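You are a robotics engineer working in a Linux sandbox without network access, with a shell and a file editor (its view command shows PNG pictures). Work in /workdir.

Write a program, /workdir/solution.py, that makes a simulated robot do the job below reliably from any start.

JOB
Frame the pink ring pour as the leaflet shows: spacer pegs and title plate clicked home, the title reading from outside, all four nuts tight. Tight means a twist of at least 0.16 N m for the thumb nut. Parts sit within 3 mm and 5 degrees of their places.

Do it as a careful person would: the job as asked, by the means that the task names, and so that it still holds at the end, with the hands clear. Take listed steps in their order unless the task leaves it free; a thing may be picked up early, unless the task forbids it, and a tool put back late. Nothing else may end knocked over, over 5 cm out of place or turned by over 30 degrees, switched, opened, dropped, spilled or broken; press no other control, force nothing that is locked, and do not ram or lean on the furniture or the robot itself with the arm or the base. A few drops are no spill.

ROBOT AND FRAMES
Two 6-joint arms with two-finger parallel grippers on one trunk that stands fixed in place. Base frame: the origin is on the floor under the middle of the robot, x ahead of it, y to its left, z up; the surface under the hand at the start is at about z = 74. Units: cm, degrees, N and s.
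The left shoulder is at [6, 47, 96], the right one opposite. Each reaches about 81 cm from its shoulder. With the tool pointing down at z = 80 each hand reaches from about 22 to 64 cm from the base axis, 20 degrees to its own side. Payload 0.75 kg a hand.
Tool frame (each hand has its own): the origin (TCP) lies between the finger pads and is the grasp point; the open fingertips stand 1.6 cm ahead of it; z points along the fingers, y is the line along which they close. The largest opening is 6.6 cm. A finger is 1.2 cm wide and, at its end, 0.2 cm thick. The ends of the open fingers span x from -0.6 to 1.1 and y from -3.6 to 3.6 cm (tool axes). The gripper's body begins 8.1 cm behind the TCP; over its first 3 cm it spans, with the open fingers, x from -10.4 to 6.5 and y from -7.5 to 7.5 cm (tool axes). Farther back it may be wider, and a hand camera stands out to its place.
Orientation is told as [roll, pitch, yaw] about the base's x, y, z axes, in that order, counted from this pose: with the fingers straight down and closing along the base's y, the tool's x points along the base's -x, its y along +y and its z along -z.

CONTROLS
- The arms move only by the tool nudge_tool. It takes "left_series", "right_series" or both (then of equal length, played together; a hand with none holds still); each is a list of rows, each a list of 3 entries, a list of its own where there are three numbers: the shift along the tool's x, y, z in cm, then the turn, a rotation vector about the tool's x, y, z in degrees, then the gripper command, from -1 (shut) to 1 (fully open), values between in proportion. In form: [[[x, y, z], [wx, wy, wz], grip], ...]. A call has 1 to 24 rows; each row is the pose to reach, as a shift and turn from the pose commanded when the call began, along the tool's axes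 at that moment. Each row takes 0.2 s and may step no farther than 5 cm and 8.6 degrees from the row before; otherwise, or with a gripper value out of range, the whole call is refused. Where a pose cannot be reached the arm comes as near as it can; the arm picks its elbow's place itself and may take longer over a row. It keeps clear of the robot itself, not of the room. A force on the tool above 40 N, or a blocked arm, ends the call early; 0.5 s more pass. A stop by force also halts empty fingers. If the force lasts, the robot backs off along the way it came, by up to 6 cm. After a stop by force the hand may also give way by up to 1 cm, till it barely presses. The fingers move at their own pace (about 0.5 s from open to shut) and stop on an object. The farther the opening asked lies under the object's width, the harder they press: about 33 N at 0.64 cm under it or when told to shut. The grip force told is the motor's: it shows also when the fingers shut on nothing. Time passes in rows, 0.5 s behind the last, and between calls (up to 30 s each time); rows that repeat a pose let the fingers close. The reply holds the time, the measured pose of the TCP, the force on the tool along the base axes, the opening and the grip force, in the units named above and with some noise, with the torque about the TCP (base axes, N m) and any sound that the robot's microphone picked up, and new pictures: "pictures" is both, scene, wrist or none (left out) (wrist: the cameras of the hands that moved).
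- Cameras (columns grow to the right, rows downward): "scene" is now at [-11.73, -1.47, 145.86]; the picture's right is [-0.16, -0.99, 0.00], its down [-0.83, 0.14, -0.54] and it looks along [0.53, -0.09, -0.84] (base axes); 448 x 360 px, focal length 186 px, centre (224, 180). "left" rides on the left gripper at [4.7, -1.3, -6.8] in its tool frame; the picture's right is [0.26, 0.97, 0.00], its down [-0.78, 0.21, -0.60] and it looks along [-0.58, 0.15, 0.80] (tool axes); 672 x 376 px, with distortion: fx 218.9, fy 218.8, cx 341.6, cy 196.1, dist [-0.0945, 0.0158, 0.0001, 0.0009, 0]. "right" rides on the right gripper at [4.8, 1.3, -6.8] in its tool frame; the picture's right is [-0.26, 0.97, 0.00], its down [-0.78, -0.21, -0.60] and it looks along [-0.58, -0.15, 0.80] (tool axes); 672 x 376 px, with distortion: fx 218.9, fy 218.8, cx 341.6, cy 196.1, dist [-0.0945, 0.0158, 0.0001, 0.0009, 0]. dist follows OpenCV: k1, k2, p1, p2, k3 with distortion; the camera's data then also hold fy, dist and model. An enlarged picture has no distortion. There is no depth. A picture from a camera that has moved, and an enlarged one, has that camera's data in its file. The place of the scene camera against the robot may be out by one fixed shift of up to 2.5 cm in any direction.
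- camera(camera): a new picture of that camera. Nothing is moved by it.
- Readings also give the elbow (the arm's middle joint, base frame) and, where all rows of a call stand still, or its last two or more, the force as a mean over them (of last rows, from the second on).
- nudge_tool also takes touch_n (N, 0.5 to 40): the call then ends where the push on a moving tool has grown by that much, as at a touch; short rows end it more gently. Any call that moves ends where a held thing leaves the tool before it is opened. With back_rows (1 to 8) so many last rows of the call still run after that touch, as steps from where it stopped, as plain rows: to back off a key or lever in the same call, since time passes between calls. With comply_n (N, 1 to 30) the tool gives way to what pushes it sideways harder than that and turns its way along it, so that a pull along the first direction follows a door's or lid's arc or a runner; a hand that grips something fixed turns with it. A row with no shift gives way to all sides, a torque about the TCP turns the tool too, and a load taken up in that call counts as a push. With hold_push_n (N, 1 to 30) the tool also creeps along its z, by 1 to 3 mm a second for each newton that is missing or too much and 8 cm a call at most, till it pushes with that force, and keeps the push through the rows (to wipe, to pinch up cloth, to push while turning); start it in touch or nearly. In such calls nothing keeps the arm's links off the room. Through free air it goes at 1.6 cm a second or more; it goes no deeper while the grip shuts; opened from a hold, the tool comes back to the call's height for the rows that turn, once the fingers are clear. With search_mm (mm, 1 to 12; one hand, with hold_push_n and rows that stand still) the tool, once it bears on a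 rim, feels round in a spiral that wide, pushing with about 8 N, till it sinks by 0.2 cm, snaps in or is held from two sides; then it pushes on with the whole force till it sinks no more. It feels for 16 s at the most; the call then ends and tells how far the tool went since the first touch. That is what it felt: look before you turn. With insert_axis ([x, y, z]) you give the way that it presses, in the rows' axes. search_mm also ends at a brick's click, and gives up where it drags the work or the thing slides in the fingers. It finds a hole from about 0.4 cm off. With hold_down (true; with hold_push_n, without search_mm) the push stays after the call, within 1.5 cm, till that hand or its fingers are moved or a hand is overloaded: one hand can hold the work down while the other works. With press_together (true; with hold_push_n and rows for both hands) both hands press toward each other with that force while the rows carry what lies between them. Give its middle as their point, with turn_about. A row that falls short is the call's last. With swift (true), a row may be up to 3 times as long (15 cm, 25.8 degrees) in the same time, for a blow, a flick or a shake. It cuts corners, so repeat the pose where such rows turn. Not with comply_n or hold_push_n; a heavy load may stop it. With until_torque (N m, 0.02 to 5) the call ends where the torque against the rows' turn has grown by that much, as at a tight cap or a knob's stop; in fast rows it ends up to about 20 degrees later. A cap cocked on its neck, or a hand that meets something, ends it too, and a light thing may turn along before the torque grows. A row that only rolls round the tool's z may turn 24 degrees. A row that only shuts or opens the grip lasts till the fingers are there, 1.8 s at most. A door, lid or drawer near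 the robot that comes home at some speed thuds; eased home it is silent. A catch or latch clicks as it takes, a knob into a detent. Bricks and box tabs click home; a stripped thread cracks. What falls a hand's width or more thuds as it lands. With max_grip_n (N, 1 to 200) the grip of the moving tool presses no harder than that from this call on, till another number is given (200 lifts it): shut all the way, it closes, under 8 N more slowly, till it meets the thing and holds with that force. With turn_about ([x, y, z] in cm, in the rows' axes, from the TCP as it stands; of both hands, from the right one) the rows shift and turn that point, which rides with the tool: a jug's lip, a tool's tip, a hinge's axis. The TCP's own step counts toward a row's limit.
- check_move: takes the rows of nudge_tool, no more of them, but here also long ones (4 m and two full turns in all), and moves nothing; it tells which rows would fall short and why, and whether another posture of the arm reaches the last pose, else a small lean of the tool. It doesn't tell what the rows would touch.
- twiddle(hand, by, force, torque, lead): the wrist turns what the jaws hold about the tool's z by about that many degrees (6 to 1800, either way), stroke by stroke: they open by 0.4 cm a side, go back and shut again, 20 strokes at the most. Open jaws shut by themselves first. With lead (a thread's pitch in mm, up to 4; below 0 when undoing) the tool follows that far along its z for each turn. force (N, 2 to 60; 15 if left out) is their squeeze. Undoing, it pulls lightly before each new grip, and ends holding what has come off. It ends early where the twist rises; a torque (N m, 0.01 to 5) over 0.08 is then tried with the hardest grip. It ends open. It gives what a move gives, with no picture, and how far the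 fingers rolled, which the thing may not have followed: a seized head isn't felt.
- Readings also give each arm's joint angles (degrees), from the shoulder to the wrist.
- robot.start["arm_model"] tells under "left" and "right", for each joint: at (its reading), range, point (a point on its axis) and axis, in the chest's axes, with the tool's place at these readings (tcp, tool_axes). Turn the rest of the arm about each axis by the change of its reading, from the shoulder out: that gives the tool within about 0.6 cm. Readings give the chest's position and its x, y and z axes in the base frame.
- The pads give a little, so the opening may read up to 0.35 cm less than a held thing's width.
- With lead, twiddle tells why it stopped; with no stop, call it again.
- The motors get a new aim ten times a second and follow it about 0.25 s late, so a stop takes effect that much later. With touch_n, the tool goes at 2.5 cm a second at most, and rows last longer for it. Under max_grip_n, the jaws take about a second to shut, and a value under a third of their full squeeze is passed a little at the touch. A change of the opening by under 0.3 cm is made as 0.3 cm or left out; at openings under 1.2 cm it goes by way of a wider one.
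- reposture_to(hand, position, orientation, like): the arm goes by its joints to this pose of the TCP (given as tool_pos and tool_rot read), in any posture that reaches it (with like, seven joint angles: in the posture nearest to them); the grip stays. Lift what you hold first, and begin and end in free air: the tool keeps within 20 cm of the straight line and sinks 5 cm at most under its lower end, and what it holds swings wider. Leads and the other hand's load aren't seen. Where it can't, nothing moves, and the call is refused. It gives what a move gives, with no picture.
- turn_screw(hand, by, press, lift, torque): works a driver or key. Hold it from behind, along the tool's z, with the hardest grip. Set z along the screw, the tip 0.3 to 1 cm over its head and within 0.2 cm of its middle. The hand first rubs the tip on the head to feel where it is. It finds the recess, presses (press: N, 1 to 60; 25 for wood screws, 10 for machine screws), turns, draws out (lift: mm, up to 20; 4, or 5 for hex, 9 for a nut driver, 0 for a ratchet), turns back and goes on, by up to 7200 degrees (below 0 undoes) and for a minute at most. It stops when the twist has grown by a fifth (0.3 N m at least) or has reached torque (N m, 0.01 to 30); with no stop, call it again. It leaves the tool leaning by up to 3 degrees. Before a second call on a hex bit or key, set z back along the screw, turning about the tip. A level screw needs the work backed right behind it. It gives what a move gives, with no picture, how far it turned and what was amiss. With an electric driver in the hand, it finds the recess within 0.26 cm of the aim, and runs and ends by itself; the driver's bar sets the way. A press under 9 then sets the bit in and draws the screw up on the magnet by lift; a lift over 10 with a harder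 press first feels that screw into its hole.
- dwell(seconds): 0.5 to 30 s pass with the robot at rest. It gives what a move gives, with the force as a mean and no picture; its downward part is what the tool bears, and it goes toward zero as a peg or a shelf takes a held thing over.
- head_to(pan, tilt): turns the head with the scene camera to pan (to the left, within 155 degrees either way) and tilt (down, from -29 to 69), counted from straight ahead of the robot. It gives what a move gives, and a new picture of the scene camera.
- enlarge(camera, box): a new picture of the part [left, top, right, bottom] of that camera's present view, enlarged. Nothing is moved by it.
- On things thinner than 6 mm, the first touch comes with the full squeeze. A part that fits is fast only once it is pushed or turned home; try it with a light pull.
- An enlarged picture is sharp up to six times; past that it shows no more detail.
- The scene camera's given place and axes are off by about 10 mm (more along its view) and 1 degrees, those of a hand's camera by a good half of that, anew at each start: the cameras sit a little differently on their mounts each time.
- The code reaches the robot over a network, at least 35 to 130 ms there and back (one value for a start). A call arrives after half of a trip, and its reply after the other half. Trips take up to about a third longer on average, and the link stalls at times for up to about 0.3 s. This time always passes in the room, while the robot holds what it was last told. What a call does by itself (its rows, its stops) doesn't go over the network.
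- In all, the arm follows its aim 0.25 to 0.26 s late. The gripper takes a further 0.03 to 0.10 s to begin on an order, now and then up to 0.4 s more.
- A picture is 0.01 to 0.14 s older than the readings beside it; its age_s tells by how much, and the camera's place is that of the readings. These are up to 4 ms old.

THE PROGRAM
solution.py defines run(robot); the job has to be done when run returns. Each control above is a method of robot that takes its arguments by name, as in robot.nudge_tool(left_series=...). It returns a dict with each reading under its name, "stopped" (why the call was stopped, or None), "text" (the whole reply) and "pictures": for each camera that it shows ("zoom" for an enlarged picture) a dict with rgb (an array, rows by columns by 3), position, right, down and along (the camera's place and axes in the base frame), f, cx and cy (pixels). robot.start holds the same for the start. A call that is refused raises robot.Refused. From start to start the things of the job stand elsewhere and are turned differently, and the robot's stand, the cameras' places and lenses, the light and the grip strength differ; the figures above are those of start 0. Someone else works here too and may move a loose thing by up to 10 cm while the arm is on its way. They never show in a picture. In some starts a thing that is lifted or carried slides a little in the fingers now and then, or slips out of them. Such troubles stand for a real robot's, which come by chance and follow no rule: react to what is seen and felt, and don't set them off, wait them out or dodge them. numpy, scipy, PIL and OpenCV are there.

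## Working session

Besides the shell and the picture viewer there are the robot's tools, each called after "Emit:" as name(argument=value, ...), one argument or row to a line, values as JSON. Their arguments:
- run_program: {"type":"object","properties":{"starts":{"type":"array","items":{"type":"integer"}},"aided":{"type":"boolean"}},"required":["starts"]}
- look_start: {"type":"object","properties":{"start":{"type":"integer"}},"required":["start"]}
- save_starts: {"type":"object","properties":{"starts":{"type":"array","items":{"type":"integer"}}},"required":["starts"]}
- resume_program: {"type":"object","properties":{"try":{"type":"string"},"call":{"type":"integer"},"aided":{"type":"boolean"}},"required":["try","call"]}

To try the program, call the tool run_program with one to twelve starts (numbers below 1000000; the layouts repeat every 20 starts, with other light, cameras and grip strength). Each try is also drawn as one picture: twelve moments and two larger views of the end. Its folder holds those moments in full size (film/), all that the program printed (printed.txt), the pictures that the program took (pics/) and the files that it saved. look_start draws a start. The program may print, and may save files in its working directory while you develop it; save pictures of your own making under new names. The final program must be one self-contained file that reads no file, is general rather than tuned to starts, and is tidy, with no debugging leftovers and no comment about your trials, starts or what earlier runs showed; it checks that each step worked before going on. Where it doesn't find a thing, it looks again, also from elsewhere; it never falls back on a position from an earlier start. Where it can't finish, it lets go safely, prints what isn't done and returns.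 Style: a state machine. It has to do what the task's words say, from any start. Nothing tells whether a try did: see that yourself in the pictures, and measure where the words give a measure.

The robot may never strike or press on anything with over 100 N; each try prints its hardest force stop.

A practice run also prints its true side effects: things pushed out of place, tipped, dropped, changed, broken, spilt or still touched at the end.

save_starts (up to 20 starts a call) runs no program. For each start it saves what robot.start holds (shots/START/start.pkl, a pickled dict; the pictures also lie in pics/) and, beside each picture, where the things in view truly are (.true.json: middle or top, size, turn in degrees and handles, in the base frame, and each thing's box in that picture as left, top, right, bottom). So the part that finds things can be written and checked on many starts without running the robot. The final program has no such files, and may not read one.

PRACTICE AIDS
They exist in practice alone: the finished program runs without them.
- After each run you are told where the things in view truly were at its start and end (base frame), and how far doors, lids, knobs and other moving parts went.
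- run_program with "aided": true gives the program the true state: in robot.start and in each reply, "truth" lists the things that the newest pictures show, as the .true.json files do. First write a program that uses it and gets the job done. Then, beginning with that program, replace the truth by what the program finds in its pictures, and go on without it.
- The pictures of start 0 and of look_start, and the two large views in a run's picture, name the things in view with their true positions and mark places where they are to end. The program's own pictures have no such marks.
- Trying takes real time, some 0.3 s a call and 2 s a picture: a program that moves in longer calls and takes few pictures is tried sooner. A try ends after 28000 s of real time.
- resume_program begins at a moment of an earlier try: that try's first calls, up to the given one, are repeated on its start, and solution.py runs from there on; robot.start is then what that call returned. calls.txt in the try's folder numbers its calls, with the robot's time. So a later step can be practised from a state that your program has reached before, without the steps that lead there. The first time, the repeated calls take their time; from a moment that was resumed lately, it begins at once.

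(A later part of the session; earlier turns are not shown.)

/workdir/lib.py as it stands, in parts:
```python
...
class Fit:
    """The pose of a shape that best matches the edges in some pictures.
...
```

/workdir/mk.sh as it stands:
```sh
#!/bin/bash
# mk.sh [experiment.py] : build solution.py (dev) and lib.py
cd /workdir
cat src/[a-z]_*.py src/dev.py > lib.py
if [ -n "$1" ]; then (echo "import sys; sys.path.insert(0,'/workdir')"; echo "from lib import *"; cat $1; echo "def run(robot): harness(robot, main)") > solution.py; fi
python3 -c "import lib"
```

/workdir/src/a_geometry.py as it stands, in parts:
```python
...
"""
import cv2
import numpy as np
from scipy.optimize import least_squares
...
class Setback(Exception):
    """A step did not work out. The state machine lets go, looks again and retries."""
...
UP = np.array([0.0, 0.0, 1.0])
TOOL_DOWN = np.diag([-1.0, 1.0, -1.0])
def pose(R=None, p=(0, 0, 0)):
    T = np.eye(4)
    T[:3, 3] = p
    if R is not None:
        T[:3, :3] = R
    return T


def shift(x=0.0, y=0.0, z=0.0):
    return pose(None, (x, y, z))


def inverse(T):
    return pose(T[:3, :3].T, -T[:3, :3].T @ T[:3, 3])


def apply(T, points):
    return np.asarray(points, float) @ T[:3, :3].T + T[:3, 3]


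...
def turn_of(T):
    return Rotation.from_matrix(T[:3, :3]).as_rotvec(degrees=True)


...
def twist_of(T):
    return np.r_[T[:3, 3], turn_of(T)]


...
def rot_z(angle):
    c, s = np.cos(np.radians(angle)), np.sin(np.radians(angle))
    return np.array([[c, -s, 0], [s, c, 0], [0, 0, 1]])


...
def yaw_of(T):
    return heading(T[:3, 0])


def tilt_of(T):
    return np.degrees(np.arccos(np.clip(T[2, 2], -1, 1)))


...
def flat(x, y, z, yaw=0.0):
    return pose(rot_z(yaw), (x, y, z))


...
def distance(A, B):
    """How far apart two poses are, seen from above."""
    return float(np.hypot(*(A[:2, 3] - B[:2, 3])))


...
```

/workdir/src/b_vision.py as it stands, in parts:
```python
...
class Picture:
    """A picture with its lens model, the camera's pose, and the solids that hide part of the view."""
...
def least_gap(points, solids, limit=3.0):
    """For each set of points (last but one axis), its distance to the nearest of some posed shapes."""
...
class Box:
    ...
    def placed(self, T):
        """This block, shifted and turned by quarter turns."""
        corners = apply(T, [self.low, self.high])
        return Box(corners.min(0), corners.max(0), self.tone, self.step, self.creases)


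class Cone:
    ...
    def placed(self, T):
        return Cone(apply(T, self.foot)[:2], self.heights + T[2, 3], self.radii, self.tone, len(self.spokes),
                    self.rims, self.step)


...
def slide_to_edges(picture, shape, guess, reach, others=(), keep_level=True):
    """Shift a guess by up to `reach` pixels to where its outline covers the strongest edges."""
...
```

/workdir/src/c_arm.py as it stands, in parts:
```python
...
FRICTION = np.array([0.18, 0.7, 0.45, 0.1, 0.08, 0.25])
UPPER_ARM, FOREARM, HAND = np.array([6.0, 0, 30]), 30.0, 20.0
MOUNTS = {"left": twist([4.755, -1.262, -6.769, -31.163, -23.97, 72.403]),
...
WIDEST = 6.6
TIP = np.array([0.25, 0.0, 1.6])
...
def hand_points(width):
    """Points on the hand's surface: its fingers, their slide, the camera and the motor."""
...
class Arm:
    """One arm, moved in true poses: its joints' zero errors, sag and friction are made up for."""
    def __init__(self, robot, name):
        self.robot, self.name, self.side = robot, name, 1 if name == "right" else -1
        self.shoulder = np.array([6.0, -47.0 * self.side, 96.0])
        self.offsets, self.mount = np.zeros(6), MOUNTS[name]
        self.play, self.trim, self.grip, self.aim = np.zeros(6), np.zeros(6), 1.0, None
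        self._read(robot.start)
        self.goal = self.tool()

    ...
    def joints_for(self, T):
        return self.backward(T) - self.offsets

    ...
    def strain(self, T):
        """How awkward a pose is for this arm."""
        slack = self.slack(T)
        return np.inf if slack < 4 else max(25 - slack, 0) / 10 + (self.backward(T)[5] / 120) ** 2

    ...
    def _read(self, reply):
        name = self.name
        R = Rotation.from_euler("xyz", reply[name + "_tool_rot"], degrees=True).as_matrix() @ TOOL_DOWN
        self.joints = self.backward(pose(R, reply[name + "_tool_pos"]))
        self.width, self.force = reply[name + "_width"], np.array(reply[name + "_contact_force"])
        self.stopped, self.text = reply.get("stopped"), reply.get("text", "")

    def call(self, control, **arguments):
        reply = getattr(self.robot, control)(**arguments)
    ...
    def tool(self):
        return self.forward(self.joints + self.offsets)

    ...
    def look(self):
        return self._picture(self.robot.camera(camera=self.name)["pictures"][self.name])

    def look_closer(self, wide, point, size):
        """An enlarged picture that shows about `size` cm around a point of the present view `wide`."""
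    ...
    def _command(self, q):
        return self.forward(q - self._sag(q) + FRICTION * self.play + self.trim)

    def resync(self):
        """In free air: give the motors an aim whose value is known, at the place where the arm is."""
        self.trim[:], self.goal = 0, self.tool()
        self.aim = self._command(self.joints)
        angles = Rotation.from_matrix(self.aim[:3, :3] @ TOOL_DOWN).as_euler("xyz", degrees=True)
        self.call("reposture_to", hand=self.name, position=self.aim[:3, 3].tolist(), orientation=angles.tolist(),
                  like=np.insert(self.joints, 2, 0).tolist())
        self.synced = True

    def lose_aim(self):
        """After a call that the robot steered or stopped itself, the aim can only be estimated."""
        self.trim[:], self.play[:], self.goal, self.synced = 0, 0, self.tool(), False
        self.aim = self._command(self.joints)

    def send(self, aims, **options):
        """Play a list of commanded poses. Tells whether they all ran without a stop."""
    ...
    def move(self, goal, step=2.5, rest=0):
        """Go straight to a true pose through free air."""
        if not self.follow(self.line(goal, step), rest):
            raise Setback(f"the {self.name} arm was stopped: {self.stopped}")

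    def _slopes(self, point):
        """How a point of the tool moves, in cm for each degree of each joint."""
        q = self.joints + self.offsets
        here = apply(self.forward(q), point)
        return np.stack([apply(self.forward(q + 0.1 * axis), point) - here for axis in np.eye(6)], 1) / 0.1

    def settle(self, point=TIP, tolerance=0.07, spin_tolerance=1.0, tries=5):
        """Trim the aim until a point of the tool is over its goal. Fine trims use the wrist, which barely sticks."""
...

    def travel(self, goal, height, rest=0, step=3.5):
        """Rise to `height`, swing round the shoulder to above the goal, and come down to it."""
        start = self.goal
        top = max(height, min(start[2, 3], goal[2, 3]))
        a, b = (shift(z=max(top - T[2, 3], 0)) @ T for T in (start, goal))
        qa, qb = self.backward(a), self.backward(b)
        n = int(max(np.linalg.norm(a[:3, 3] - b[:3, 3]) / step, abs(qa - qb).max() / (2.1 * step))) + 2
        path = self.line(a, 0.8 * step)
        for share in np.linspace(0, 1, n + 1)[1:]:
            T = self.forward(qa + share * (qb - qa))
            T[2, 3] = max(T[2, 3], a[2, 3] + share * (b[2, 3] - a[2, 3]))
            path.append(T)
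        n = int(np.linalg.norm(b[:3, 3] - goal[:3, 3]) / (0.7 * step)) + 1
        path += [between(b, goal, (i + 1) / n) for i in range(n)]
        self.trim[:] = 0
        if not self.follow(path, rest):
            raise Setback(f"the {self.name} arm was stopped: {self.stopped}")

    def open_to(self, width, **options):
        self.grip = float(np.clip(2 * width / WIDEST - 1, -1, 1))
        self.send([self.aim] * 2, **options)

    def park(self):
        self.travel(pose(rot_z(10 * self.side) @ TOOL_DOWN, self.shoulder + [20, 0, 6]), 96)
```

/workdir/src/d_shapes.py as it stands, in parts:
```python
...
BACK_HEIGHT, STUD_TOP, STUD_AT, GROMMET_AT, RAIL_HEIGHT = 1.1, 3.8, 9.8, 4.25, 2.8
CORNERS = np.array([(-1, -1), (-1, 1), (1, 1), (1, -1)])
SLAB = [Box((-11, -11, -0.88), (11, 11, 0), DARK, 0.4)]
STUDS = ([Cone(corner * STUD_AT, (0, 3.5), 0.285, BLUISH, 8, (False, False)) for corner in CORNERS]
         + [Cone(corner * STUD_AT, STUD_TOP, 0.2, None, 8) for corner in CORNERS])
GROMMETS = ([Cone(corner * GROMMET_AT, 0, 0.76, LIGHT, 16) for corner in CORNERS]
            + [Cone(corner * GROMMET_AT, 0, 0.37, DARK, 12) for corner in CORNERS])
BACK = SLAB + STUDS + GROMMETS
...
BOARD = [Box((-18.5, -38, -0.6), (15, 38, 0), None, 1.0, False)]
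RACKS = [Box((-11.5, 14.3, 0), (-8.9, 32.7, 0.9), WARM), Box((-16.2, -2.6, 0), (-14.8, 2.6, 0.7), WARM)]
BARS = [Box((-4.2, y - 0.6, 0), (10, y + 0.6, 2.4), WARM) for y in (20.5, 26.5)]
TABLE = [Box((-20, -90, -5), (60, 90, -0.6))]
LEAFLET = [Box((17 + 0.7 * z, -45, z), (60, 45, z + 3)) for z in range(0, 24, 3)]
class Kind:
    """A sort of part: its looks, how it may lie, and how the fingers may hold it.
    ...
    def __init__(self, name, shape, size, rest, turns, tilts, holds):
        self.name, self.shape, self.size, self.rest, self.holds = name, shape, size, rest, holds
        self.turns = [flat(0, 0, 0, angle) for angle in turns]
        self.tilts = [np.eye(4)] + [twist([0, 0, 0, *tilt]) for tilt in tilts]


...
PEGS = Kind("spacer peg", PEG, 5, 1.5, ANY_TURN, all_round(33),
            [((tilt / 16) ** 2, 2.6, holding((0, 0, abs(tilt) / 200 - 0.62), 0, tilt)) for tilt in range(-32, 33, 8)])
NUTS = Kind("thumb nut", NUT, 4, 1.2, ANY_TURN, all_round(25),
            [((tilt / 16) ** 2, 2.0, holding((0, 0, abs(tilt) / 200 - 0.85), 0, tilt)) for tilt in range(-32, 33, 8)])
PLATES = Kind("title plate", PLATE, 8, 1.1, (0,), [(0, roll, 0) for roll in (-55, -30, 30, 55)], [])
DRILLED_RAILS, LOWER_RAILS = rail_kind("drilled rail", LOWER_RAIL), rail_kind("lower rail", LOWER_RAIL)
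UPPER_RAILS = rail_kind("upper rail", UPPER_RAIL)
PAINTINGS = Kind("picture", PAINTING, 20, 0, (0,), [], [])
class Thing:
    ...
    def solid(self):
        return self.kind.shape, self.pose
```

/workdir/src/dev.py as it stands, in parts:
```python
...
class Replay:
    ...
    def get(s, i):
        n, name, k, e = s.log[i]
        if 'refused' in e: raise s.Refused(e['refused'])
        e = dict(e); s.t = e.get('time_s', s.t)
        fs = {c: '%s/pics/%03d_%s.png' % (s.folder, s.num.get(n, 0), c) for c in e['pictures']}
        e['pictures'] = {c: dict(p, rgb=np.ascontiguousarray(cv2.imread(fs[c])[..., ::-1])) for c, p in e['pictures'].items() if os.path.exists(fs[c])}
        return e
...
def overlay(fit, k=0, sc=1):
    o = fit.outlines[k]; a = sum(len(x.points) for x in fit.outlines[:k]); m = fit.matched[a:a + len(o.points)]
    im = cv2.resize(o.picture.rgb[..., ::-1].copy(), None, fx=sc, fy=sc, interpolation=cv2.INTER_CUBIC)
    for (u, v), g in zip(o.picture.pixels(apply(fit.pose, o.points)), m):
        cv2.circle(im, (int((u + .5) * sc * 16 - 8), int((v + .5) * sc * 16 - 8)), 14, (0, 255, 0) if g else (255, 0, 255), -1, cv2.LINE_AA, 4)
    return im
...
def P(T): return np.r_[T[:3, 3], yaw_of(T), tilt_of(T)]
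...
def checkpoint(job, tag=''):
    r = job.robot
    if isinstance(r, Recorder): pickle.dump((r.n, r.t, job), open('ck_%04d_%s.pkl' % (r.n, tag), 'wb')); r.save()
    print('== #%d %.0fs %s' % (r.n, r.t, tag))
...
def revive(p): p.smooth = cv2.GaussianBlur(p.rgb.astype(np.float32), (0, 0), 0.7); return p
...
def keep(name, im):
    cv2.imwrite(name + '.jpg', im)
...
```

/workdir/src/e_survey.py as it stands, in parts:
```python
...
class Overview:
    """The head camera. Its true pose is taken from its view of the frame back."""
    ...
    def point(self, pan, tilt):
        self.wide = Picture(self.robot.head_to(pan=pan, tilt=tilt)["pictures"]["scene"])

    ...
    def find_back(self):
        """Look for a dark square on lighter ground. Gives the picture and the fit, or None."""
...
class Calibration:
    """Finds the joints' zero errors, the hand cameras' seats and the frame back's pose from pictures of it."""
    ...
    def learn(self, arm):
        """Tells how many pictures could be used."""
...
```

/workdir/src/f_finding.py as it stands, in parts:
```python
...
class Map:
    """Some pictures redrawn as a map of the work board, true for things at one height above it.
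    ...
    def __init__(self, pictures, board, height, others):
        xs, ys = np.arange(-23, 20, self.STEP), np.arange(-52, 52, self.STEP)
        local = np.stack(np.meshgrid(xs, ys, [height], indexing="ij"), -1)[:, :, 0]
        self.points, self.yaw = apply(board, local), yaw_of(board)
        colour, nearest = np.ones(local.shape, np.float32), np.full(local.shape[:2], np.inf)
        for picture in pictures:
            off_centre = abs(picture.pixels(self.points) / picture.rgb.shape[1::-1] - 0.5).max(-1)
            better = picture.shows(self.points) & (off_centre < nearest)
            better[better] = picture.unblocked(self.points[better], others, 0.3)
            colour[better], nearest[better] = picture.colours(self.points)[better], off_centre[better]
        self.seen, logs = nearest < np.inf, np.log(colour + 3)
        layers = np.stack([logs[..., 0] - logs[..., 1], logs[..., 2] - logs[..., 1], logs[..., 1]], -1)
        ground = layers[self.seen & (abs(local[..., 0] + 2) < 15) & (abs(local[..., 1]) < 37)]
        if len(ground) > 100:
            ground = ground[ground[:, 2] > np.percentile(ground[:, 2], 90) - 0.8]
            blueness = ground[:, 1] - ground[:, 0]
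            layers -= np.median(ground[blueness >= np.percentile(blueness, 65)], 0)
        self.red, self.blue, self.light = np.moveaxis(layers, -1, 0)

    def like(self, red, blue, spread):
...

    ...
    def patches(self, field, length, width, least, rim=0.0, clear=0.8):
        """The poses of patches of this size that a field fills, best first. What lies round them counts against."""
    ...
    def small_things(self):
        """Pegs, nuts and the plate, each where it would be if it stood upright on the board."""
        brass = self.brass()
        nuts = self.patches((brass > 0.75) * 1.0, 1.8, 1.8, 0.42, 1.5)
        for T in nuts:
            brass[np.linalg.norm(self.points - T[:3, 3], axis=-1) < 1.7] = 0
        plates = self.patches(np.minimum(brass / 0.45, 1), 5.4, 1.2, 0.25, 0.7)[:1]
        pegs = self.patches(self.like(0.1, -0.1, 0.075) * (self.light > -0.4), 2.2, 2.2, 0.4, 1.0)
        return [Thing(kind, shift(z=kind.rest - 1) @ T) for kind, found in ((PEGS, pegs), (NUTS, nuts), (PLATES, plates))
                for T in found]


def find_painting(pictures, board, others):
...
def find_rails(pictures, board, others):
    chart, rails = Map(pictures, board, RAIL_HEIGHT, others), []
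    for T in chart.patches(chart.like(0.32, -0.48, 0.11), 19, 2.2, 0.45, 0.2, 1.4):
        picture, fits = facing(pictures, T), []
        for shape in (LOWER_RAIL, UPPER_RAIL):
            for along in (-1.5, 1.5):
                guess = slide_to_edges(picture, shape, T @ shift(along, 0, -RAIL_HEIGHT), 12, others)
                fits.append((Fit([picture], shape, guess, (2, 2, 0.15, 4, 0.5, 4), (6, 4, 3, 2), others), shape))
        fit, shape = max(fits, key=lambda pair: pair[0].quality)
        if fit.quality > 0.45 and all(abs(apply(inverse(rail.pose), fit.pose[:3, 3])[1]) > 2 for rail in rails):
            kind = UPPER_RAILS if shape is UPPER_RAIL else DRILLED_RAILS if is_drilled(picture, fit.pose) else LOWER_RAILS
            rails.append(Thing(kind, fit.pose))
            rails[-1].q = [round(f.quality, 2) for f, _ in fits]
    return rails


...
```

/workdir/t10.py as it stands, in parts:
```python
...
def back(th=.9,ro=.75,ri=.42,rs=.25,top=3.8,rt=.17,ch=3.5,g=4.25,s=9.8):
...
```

```bash
cd /workdir; python3 - <<'E'
s=open('src/f_finding.py').read()
s=s.replace("xs, ys = np.arange(-23, 20, self.STEP)","xs, ys = np.arange(-23, 17, self.STEP)")
s=s.replace("""        pegs = self.patches(self.like(0.1, -0.1, 0.075) * (self.light > -0.4), 2.2, 2.2, 0.4, 1.0)
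""","""        white = self.like(0.1, -0.1, 0.075) * (self.light > -0.4)
        pegs = self.patches(white * self.before_leaflet, 2.2, 2.2, 0.4, 1.0)
""")
s=s.replace("""        self.points, self.yaw = apply(board, local), yaw_of(board)
""","""        self.points, self.yaw, self.before_leaflet = apply(board, local), yaw_of(board), local[..., 0] < 15
""")
s=s.replace("if fit.quality > 0.45 and all(","if fit.quality > 0.66 and all(").replace("            rails[-1].q = [round(f.quality, 2) for f, _ in fits]\n","")
s+='''def examine(thing, views, others):
    """Fit a thing to the hand's pictures of it. Each view is a wide picture and an enlarged one."""
    kind, wide = thing.kind, views[-1][0]
    scale = wide.focal[0] / np.linalg.norm(thing.pose[:3, 3] - wide.camera[:3, 3])
    upright = flat(*thing.pose[:3, 3], yaw_of(thing.pose))
    fits = []
    for guess in ([thing.pose] if tilt_of(thing.pose) > 2 else []) + [upright @ tilt for tilt in kind.tilts]:
        guess = slide_to_edges(wide, kind.shape, guess, int(1.6 * scale), others, keep_level=False)
        fits.append(Fit([wide], kind.shape, guess, kind.freedom, (6, 4, 3, 2, 2), others))
    fits = sorted(fits, key=lambda fit: -fit.quality)[:3]
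    close = [pictures[-1] for pictures in views]
    fits = [Fit(close, kind.shape, fit.pose, kind.freedom, (12, 8, 5, 3, 3), others) for fit in fits]
    return max(fits, key=lambda fit: fit.quality)


'''
open('src/f_finding.py','w').write(s)

s=open('src/d_shapes.py').read()
s=s.replace('''        self.turns = [flat''','''        self.freedom = (1, 1, 1, 15, 15, 0.1 if len(turns) > 2 else 10)
        self.turns = [flat''')
s+='''class Seat:
    """A place on the frame back for a part of some kind."""

    def __init__(self, kind, x, y, z, yaw=0):
        self.kind, self.pose = kind, flat(x, y, z, yaw)


PEG_SEATS = [Seat(PEGS, *corner * GROMMET_AT, 0.8) for corner in CORNERS[::-1]]
PAINTING_SEAT = Seat(PAINTINGS, 0, 0, 0.8)
LOWER_SEATS = [Seat(DRILLED_RAILS, -STUD_AT, 0, 0, 90), Seat(LOWER_RAILS, STUD_AT, 0, 0, 90)]
UPPER_SEATS = [Seat(UPPER_RAILS, 0, side * STUD_AT, 0) for side in (-1, 1)]
NUT_SEATS = [Seat(NUTS, *corner * STUD_AT, RAIL_HEIGHT + 1.2) for corner in CORNERS]
PLATE_SEAT = Seat(PLATES, -STUD_AT, 0, RAIL_HEIGHT + 0.5)
SEATS = PEG_SEATS + [PAINTING_SEAT] + LOWER_SEATS + UPPER_SEATS + NUT_SEATS + [PLATE_SEAT]


'''
open('src/d_shapes.py','w').write(s)

s=open('src/c_arm.py').read()
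s=s.replace('''UPPER_ARM, FOREARM''','''STIFFNESS = np.array([350.0, 370, 350, 90, 100, 90])  # N cm for each degree
UPPER_ARM, FOREARM''',1)
s=s.replace('''        self.play, self.trim, self.grip, self.aim = np.zeros(6), np.zeros(6), 1.0, None
''','''        self.play, self.trim, self.brace = np.zeros((3, 6))
        self.grip, self.aim, self.synced, self.heard = 1.0, None, False, []
''')
s=s.replace('''        self.stopped, self.text = reply.get("stopped"), reply.get("text", "")
''','''        self.stopped, self.text = reply.get("stopped"), reply.get("text", "")
        self.heard += re.findall(r"heard: (.*)", self.text)
''')
s=s.replace("FRICTION * self.play + self.trim)","FRICTION * self.play + self.trim + self.brace)")
s=s.replace("self.trim[:], self.goal = 0, self.tool()","self.trim[:], self.brace[:], self.goal = 0, 0, self.tool()")
s=s.replace("self.trim[:], self.play[:], self.goal, self.synced = 0, 0, self.tool(), False","self.trim[:], self.play[:], self.brace[:] = 0, 0, 0\n        self.goal, self.synced = self.tool(), False")
s=s.replace('''    def travel(self''','''    def push(self, force, point=TIP, rest=2):
        """Wind the joints up so that a point of the tool pushes with a force (base axes) without tilting the hand."""
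        before, after = self.brace, np.degrees(self._slopes(point)).T @ force / STIFFNESS
        aims, rows = [], int(abs(after - before).max() / 0.5) + 1
        for share in np.linspace(0, 1, rows + 1)[1:]:
            self.brace = before + share * (after - before)
            aims.append(self._command(self.joints_for(self.goal)))
        if not self.send(aims + aims[-1:] * rest):
            raise Setback(f"the {self.name} arm was stopped: {self.stopped}")

    def travel(self''')
s=s.replace('''    def park(self):
        self.travel(pose(rot_z(10 * self.side) @ TOOL_DOWN, self.shoulder + [20, 0, 6]), 96)
''','''    def park(self):
        goal = pose(rot_z(10 * self.side) @ TOOL_DOWN, self.shoulder + [20, 0, 6])
        if distance(self.goal, goal) > 1:
            self.travel(goal, 96, step=4.5)
''')
s=s.replace('''    def open_to(self, width, **options):
        self.grip = float(np.clip(2 * width / WIDEST - 1, -1, 1))
''','''    def set_opening(self, width):
        """The fingers go to this opening during the next move."""
        self.grip = float(np.clip(2 * width / WIDEST - 1, -1, 1))

    def open_to(self, width, **options):
        self.set_opening(width)
''')
open('src/c_arm.py','w').write(s)
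s=open('src/a_geometry.py').read()
s=s.replace("import cv2\n","import re\n\nimport cv2\n",1)
open('src/a_geometry.py','w').write(s)
E
cat > src/g_bench.py <<'E'
# ---------------------------------------------------------------------------- what lies where

def levelled(T, z):
    return flat(T[0, 3], T[1, 3], z, yaw_of(T))


class Bench:
    """What is known of the work board: the frame, which of its seats are filled, and the loose things."""

    def __init__(self, overview, back, seen_back):
        self.overview, self.back, self.home = overview, back, back
        self.filled, self.loose = [], []
        overview.correction = back @ inverse(seen_back)
        self.board = back @ shift(z=-BACK_HEIGHT)
        self._find_board()

    def _find_board(self):
        """Fit the board. Being wide, it also tells the head camera's slant better than the frame back does."""
        pictures, others = self._tiles(), [(BACK, self.back)]
        best = None
        for x, y in sorted(np.ndindex(9, 9), key=lambda step: np.hypot(step[0] - 4, step[1] - 4)):
            guess = self.board @ shift(2.5 * (x - 4), 2.5 * (y - 4))
            fit = Fit(pictures, BOARD + RACKS, guess, (3, 3, 1, 2, 2, 3), (16, 12, 8, 5, 3, 2), others)
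            best = fit if best is None or fit.quality > best.quality else best
            if best.quality > 0.6:
                break
        else:
            return
        offset = inverse(best.pose) @ self.back
        guess = best.pose @ levelled(offset, BACK_HEIGHT)
        guess = slide_to_edges(pictures[1], BACK, guess, 12)
        seen = Fit(pictures, BACK, guess, (2, 2, 0.01, 0.01, 0.01, 3)).pose
        self.board = levelled(self.back @ inverse(seen) @ best.pose, self.board[2, 3])
        self.overview.correction = self.back @ inverse(seen) @ self.overview.correction

    def _tiles(self):
        return [self.overview.look(self.board @ shift(z=1), (-21, y - 17), (17, y + 17)) for y in (-31, 0, 31)]

    def frame(self):
        """The shape of the frame as far as it is built."""
        parts = [SEATS[i] for i in self.filled]
        hidden = PAINTING_SEAT in parts
        return SLAB + STUDS + ([] if hidden else GROMMETS) + [
            solid.placed(seat.pose) for seat in parts if not (hidden and seat.kind is PEGS) for solid in seat.kind.shape]

    def open_seats(self, seats):
        return [seat for seat in seats if SEATS.index(seat) not in self.filled]

    def fill(self, seat):
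        self.filled.append(SEATS.index(seat))

    def ground(self):
        return [(BOARD + TABLE, self.board), (SLAB, self.back)]

    def obstacles(self, but=None):
        return ([(RACKS + BARS + LEAFLET, self.board), (self.frame()[len(SLAB):], self.back)]
                + [thing.solid() for thing in self.loose if thing is not but])

    def screens(self, but=None):
        """What may hide a thing from a camera."""
        return [(RACKS, self.board), (self.frame(), self.back)] + [
            thing.solid() for thing in self.loose if thing is not but and thing.kind.size > 10]

    def track_frame(self, picture, others=(), reach=24, yaws=(0, -5, 5, -12, 12)):
        """Find the frame again near where it was. Tells whether that worked."""
        shape, freedom = self.frame(), (1.5, 1.5, 0.1, 0.3, 0.3, 3)
        best = Fit([picture], shape, self.back, freedom, others=others)
        for yaw in yaws:
            if best.quality > 0.75:
                break
            guess = slide_to_edges(picture, shape, self.back @ flat(0, 0, 0, yaw), reach, others)
            best = max(best, Fit([picture], shape, guess, freedom, others=others), key=lambda fit: fit.quality)
        self.fit = best
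        if best.quality > 0.55:
            self.back, self.seen_back = levelled(best.pose, self.home[2, 3]), best.pose
        return best.quality > 0.55

    def survey(self, pictures=None):
        """List the loose things, from the head camera's pictures or from others."""
        if pictures is None:
            pictures = self._tiles()
            if not (self.track_frame(pictures[1]) or self.track_frame(pictures[1], (), 120, range(-40, 41, 5))):
                raise Setback("the frame is not to be seen")
        self.loose = []
        built = [(self.frame()[len(SLAB):], self.back)]
        if self.open_seats([PAINTING_SEAT]):
            self.loose += find_painting(pictures, self.board, built)
        if self.open_seats(LOWER_SEATS + UPPER_SEATS):
            self.loose += find_rails(pictures, self.board, self.screens())
        hiding = built + [thing.solid() for thing in self.loose]
        self.loose += Map(pictures, self.board, 1.0, hiding).small_things()


E
cat > src/h_hands.py <<'E'
# ---------------------------------------------------------------------------- taking and setting down

SPARE = 1.1
CARRY_HEIGHT = 85.5


class Way:
    """How an arm takes a thing and where it brings it: tool poses, and the pose of the thing at the end."""

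    def __init__(self, cost, arm, width, pick, target):
        self.cost, self.arm, self.width, self.pick, self.target = cost, arm, width, pick, target


class Hands:
    """The skills that all parts need: choosing a grip, taking a part, and bringing it over its place."""

    def __init__(self, arms, bench):
        self.arms, self.bench = arms, bench
        self.thing, self.held = None, None

    def costs(self, arm, tools, width, but=None):
        """The cost of each of some tool poses: awkward joints, and fingers close to other things."""
        costs = np.array([arm.strain(T) for T in tools])
        usable = np.flatnonzero(costs < np.inf)
        if len(usable):
            hand = np.r_[hand_points(width + SPARE), hand_points(width)[:12]]
            points = np.array([apply(tools[i], hand) for i in usable])
            gap = least_gap(points, self.bench.obstacles(but), 0.8)
            floor = least_gap(points, self.bench.ground(), 0.3)
            costs[usable] += np.where((gap < -0.15) | (floor < -0.05), np.inf, 12 * (0.8 - gap) ** 2 + 8 * (0.3 - floor))
        return costs

    def ways(self, arm, thing, place, holds=None):
        """The best way for this arm to bring a thing to a place (None: only to take it), if there is one."""
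        kind, best = thing.kind, None
        for own_cost, width, hold in holds or kind.holds:
            if best and own_cost > best.cost:
                continue
            picks = [thing.pose @ spin @ hold for spin in kind.turns]
            costs = self.costs(arm, picks, width, thing)
            costs += [np.linalg.norm(turn_of(inverse(arm.goal) @ T)) / 200 for T in picks]
            cost, pick, target = own_cost + costs.min(), picks[costs.argmin()], None
            if place is not None and cost < (best.cost if best else np.inf):
                costs = self.costs(arm, [place @ spin @ hold for spin in kind.turns], width, thing)
                cost, target = cost + costs.min(), place @ kind.turns[costs.argmin()] @ hold @ inverse(pick) @ thing.pose
            if cost < (best.cost if best else np.inf):
                best = Way(cost, arm, width, pick, target)
        return best

    def best_way(self, thing, place, holds=None):
        ways = [self.ways(arm, thing, place, holds) for arm in self.arms]
        return min(filter(None, ways), key=lambda way: way.cost, default=None)

    def clear_for(self, arm):
        for other in self.arms:
            if other is not arm:
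                other.park()

    def view(self, arm, thing):
        wide = arm.look()
        if thing.kind.size > 10:
            return [wide]
        return [wide, arm.look_closer(wide, thing.pose[:3, 3], thing.kind.size + 1.5)]

    def inspect(self, arm, thing, goal, views):
        """Look at a thing from a tool pose, and correct its pose."""
        self.clear_for(arm)
        arm.travel(goal, CARRY_HEIGHT if distance(arm.goal, goal) > 6 else 0, rest=3)
        views.append(self.view(arm, thing))
        fit = examine(thing, views, self.bench.screens(thing))
        self.fit = fit
        if fit.quality < 0.6:
            raise Setback(f"the {thing.kind.name} is not where it was seen")
        thing.pose = fit.pose

    def take(self, way, thing):
        arm, goal = way.arm, way.pick
        arm.set_opening(way.width + SPARE)
        arm.move(goal @ shift(z=-2.2), 1.5, rest=2)
        arm.settle()
        arm.move(goal, 0.6, rest=2)
        if apply(inverse(goal), arm.tool()[:3, 3])[2] < -0.6:
            raise Setback(f"the fingers do not get down round the {thing.kind.name}")
        arm.settle()
        arm.open_to(0)
        if abs(arm.width - way.width + 0.12) > 0.3:
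            raise Setback(f"the fingers missed the {thing.kind.name}")
        self.thing, self.held = thing, inverse(arm.tool()) @ thing.pose
        self.bench.loose.remove(thing)
        arm.move(shift(z=2) @ goal, 1.0)

    def hover(self, arm, target, height):
        """Carry the thing to above its target on the frame, and measure both afresh. Gives the target's true pose."""
        bench, kind = self.bench, self.thing.kind
        local = inverse(bench.back) @ target
        arm.travel(shift(z=height) @ target @ inverse(self.held), CARRY_HEIGHT, rest=3)
        self.thing.pose = arm.tool() @ self.held
        views = self.view(arm, self.thing)
        fit = Fit(views[-1:], kind.shape, self.thing.pose, np.array(kind.freedom) / 3, (10, 6, 4, 3, 3))
        if fit.quality < 0.65:
            fit = max(fit, examine(self.thing, [views], ()), key=lambda f: f.quality)
        self.fit = fit
        if fit.quality < 0.5:
            raise Setback(f"the {kind.name} is not to be seen in the fingers")
        self.held = inverse(views[-1].tool) @ fit.pose
        if not bench.track_frame(views[0], [(kind.shape, fit.pose)]):
            raise Setback("the frame is not where it was")
        return bench.seen_back @ local

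    def height_over(self, arm, target):
        return apply(inverse(target), (arm.tool() @ self.held)[:3, 3])[2]

    def bring(self, arm, target, height, step=0.5, rest=2):
        """Move the held thing to a height over its target."""
        arm.move(target @ shift(z=height) @ inverse(self.held), step, rest)

    def let_go(self, arm):
        arm.push(np.zeros(3), rest=0)
        arm.open_to(arm.width + SPARE + 0.15)
        self.thing = self.held = None
        arm.move(arm.goal @ shift(z=-5.5), 1.2, rest=3)


E
cat > x1.py <<'E'
def fit_peg(job,seat,tag):
    b,h=job.bench,job.hands
    pegs=[t for t in b.loose if t.kind is PEGS]
    t0=time.time()
    opts=[(h.best_way(t,b.back@seat.pose),t) for t in pegs]; print([o[0] and (o[0].arm.name,round(o[0].cost,1)) for o in opts],time.time()-t0)
    way,thing=min([o for o in opts if o[0]],key=lambda o:o[0].cost); views=[]
    for k in range(3):
        way.arm.set_opening(way.width+SPARE)
        h.inspect(way.arm,thing,way.pick@shift(z=-6),views); print(' seen',P(thing.pose),h.fit.quality); keep(tag+'a%d'%k,overlay(h.fit,len(views)-1))
        old=way; way=h.best_way(thing,b.back@seat.pose)
        if way.arm is old.arm and np.linalg.norm(turn_of(inverse(old.pick)@way.pick))<20: break
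    a=way.arm; print(' way',way.cost,'lean',tilt_of(inverse(thing.pose)@way.pick@pose(TOOL_DOWN)))
    h.take(way,thing); pred=h.held
    S=h.hover(a,way.target,1.7); print(' held',twist_of(inverse(pred)@h.held),h.fit.quality,b.fit.quality); keep(tag+'b',overlay(h.fit))
    tip=apply(h.held,(0,0,-1.5))
    h.bring(a,S,1.15); a.settle(tip,0.05); print(' hover',twist_of(inverse(S)@a.tool()@h.held))
    h.bring(a,S,0.4,0.25,3); print(' in',twist_of(inverse(S)@a.tool()@h.held),a.force)
    a.heard.clear()
    for F in(5,10,14,18,22):
        a.push(-F*UP,tip); print(' push',F,twist_of(inverse(S)@a.tool()@h.held),a.force,a.heard)
        if a.heard: break
    h.let_go(a)
    t=Thing(PEGS,S); f=examine(t,[h.view(a,t)],()); print(' seated',twist_of(inverse(S)@f.pose),f.quality); keep(tag+'c',overlay(f))
    b.fill(seat)
def main(robot):
    job=Job(robot); job.prepare(); checkpoint(job,'cal')
    b=job.bench; print(P(inverse(b.back)@b.board))
    b.survey(); print([(t.kind.name,t.pose[:2,3]) for t in b.loose])
    for i,seat in enumerate(PEG_SEATS):
        try: fit_peg(job,seat,str(i))
        except ValueError as e: print('no way',e)
        checkpoint(job,'peg%d'%i)
E
cat > src/j_job.py <<'E'
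class Job:
    def __init__(self, robot):
        self.robot = robot
        self.arms = self.left, self.right = Arm(robot, "left"), Arm(robot, "right")
        self.overview = Overview(robot)

    def prepare(self):
        for arm in self.arms:
            arm.resync()
            arm.park()
        self.overview.point(0, 50)
        picture, fit = self.overview.find_back()
        calibration = Calibration(self.arms, fit.pose)
        for arm in self.arms:
            calibration.learn(arm)
            arm.park()
        self.bench = Bench(self.overview, calibration.back, fit.pose)
        self.hands = Hands(self.arms, self.bench)


E
python3 - <<'E'
s=open('/workdir/src/dev.py').read()
s+='''
KINDS={k.name:k for k in (PEGS,NUTS,PLATES,DRILLED_RAILS,LOWER_RAILS,UPPER_RAILS,PAINTINGS)}
def kind_named(n): return KINDS[n]
Kind.__reduce__=lambda k:(kind_named,(k.name,))
Picture.__getstate__=lambda p:{k:v for k,v in p.__dict__.items() if k!='smooth'}
def _set(p,d): p.__dict__.update(d); revive(p)
Picture.__setstate__=_set
'''
open('/workdir/src/dev.py','w').write(s)
E
./mk.sh x1.py
```

```text
(no output)
```

Emit:
run_program(
  starts=[1,2,8],
)

```text
start 1: the program ran to its end; ended at 110 s after 56 calls; force stops 0; side effects: none; picture: runs/023_start1/film.png
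truly, at the start (base frame, cm): frame back middle [45.8, 10.3, 77.0], turned -90.0 degrees; pink ring pour middle [48.5, 33.8, 77.9], turned -90.0 degrees; drilled rail middle [47.9, -16.9, 76.0], turned -180.0 degrees; plain rail middle [47.8, -5.7, 76.0], turned -180.0 degrees; plain rail middle [47.9, -11.3, 76.0], turned -180.0 degrees; plain rail middle [48.0, -22.5, 76.0], turned -180.0 degrees; spacer peg middle [33.1, 27.2, 75.8], turned 41.0 degrees; spacer peg middle [35.6, 47.5, 75.9], turned -104.0 degrees; spacer peg middle [28.7, 47.5, 75.9], turned -8.0 degrees; spacer peg middle [28.8, 18.5, 75.9], turned 110.0 degrees; thumb nut middle [28.0, -3.6, 75.2], turned -128.0 degrees; thumb nut middle [36.1, -30.2, 74.6], turned 81.0 degrees; thumb nut middle [32.2, -13.7, 75.2], turned -67.0 degrees; thumb nut middle [30.8, -21.5, 75.2], turned -91.0 degrees; title plate middle [30.4, 2.9, 75.1], turned -15.0 degrees; framing work board middle [44.0, 10.2, 75.5], turned -90.0 degrees
truly, at the end (base frame, cm): frame back middle [45.8, 10.3, 77.0], turned -90.0 degrees; pink ring pour middle [48.5, 33.8, 77.9], turned -90.0 degrees; drilled rail middle [47.9, -16.9, 76.0], turned -180.0 degrees; plain rail middle [47.8, -5.7, 76.0], turned -180.0 degrees; plain rail middle [47.9, -11.3, 76.0], turned -180.0 degrees; plain rail middle [48.0, -22.5, 76.0], turned -180.0 degrees; spacer peg middle [33.1, 27.2, 75.8], turned 41.0 degrees; spacer peg middle [35.6, 47.5, 75.9], turned -104.0 degrees; spacer peg middle [28.7, 47.5, 75.9], turned -8.0 degrees; spacer peg middle [29.7, 27.2, 75.8], turned 116.0 degrees; thumb nut middle [28.0, -3.6, 75.2], turned -128.0 degrees; thumb nut middle [36.1, -30.2, 74.6], turned 81.0 degrees; thumb nut middle [32.2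, -13.7, 75.2], turned -67.0 degrees; thumb nut middle [30.8, -21.5, 75.2], turned -91.0 degrees; title plate middle [30.4, 2.9, 75.1], turned -15.0 degrees; framing work board middle [44.0, 10.2, 75.5], turned -90.0 degrees
CRASH thing.pose),h.fit.quality); keep(tag+'a%d'%k,overlay(h.fit,len(views)-1))
    ~~~~~~~~~^^^^^^^^^^^^^^^^^^^^^^^^^^^^^^^^^^^^^^^^^^
  File "/workdir/lib.py", line 1174, in inspect
    raise Setback(f"the {thing.kind.name} is not where it was seen")
lib.Setback: the spacer peg is not where it was seen

start 2: the program ran to its end; ended at 282 s after 178 calls; force stops 0; side effects: none; picture: runs/023_start2/film.png
truly, at the start (base frame, cm): frame back middle [46.8, -6.0, 77.0], turned -90.0 degrees; pink ring pour middle [49.7, 17.5, 77.9], turned -90.0 degrees; drilled rail middle [48.8, -33.2, 76.0], turned -180.0 degrees; plain rail middle [48.8, -22.0, 76.0], turned -180.0 degrees; plain rail middle [48.8, -27.6, 76.0], turned -180.0 degrees; plain rail middle [48.8, -38.8, 76.0], turned -180.0 degrees; spacer peg middle [30.8, 6.7, 75.9], turned -129.0 degrees; spacer peg middle [42.0, 32.3, 75.3], turned 30.0 degrees; spacer peg middle [30.8, 16.7, 75.9], turned 145.0 degrees; spacer peg middle [34.4, 21.7, 75.8], turned -53.0 degrees; thumb nut middle [30.0, -20.0, 75.2], turned 71.0 degrees; thumb nut middle [46.1, -45.3, 74.6], turned -128.0 degrees; thumb nut middle [31.7, -13.2, 75.2], turned -54.0 degrees; thumb nut middle [31.0, -45.3, 74.6], turned 6.0 degrees; title plate middle [30.6, -1.7, 75.1], turned -98.0 degrees; framing work board middle [45.0, -6.0, 75.5], turned -90.0 degrees
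truly, at the end (base frame, cm): frame back middle [46.7, -5.9, 77.0], turned -90.0 degrees; pink ring pour middle [49.7, 17.5, 77.9], turned -90.0 degrees; drilled rail middle [48.8, -33.2, 76.0], turned -180.0 degrees; plain rail middle [48.8, -22.0, 76.0], turned -180.0 degrees; plain rail middle [48.8, -27.6, 76.0], turned -180.0 degrees; plain rail middle [48.8, -38.8, 76.0], turned -180.0 degrees; spacer peg middle [51.0, -10.1, 76.3], turned -99.0 degrees; spacer peg middle [42.4, -1.7, 76.3], turned 44.0 degrees; spacer peg middle [50.9, -1.6, 76.3], turned 75.0 degrees; spacer peg middle [42.5, -10.1, 76.4], turned 92.0 degrees; thumb nut middle [30.0, -20.0, 75.2], turned 71.0 degrees; thumb nut middle [46.1, -45.3, 74.6], turned -128.0 degrees; thumb nut middle [31.7, -13.2, 75.2], turned -54.0 degrees; thumb nut middle [31.0, -45.3, 74.6], turned 6.0 degrees; title plate middle [30.5, -1.7, 75.1], turned -99.0 degrees; framing work board middle [45.0, -6.0, 75.5], turned -90.0 degrees

start 8: the program ran to its end; ended at 248 s after 170 calls; force stops 0; side effects: none; picture: runs/023_start8/film.png
truly, at the start (base frame, cm): frame back middle [46.8, 4.0, 77.0], turned -90.0 degrees; pink ring pour middle [49.7, 27.5, 77.9], turned -90.0 degrees; drilled rail middle [48.8, -23.2, 76.0], turned -180.0 degrees; plain rail middle [48.8, -12.0, 76.0], turned -180.0 degrees; plain rail middle [48.8, -17.6, 76.0], turned -180.0 degrees; plain rail middle [48.8, -28.8, 76.0], turned -180.0 degrees; spacer peg middle [38.8, 40.3, 75.9], turned 105.0 degrees; spacer peg middle [29.3, 35.3, 75.9], turned -41.0 degrees; spacer peg middle [33.0, 42.8, 75.3], turned 115.0 degrees; spacer peg middle [32.2, 28.5, 75.9], turned -66.0 degrees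; thumb nut middle [31.4, -6.6, 75.2], turned -82.0 degrees; thumb nut middle [40.1, -35.0, 74.9], turned 0.0 degrees; thumb nut middle [30.7, -34.9, 74.9], turned 126.0 degrees; thumb nut middle [29.5, -26.8, 75.2], turned 148.0 degrees; title plate middle [31.3, 11.2, 75.1], turned 88.0 degrees; framing work board middle [45.0, 4.0, 75.5], turned -90.0 degrees
truly, at the end (base frame, cm): frame back middle [46.6, 4.2, 77.0], turned -90.0 degrees; pink ring pour middle [49.7, 27.5, 77.9], turned -90.0 degrees; drilled rail middle [48.8, -23.2, 76.0], turned -180.0 degrees; plain rail middle [48.8, -12.0, 76.0], turned -180.0 degrees; plain rail middle [48.8, -17.6, 76.0], turned -180.0 degrees; plain rail middle [48.8, -28.8, 76.0], turned -180.0 degrees; spacer peg middle [42.4, 0.0, 76.3], turned 79.0 degrees; spacer peg middle [42.4, 8.5, 76.3], turned 100.0 degrees; spacer peg middle [50.9, -0.1, 76.4], turned -157.0 degrees; thumb nut middle [31.4, -6.6, 75.2], turned -82.0 degrees; thumb nut middle [30.7, -35.0, 74.9], turned 126.0 degrees; thumb nut middle [29.5, -26.8, 75.2], turned 148.0 degrees; title plate middle [31.3, 11.2, 75.1], turned 88.0 degrees; framing work board middle [45.0, 4.0, 75.5], turned -90.0 degrees; leaflet middle [77.2, 7.5, 87.3], turned -80.0 degrees
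```

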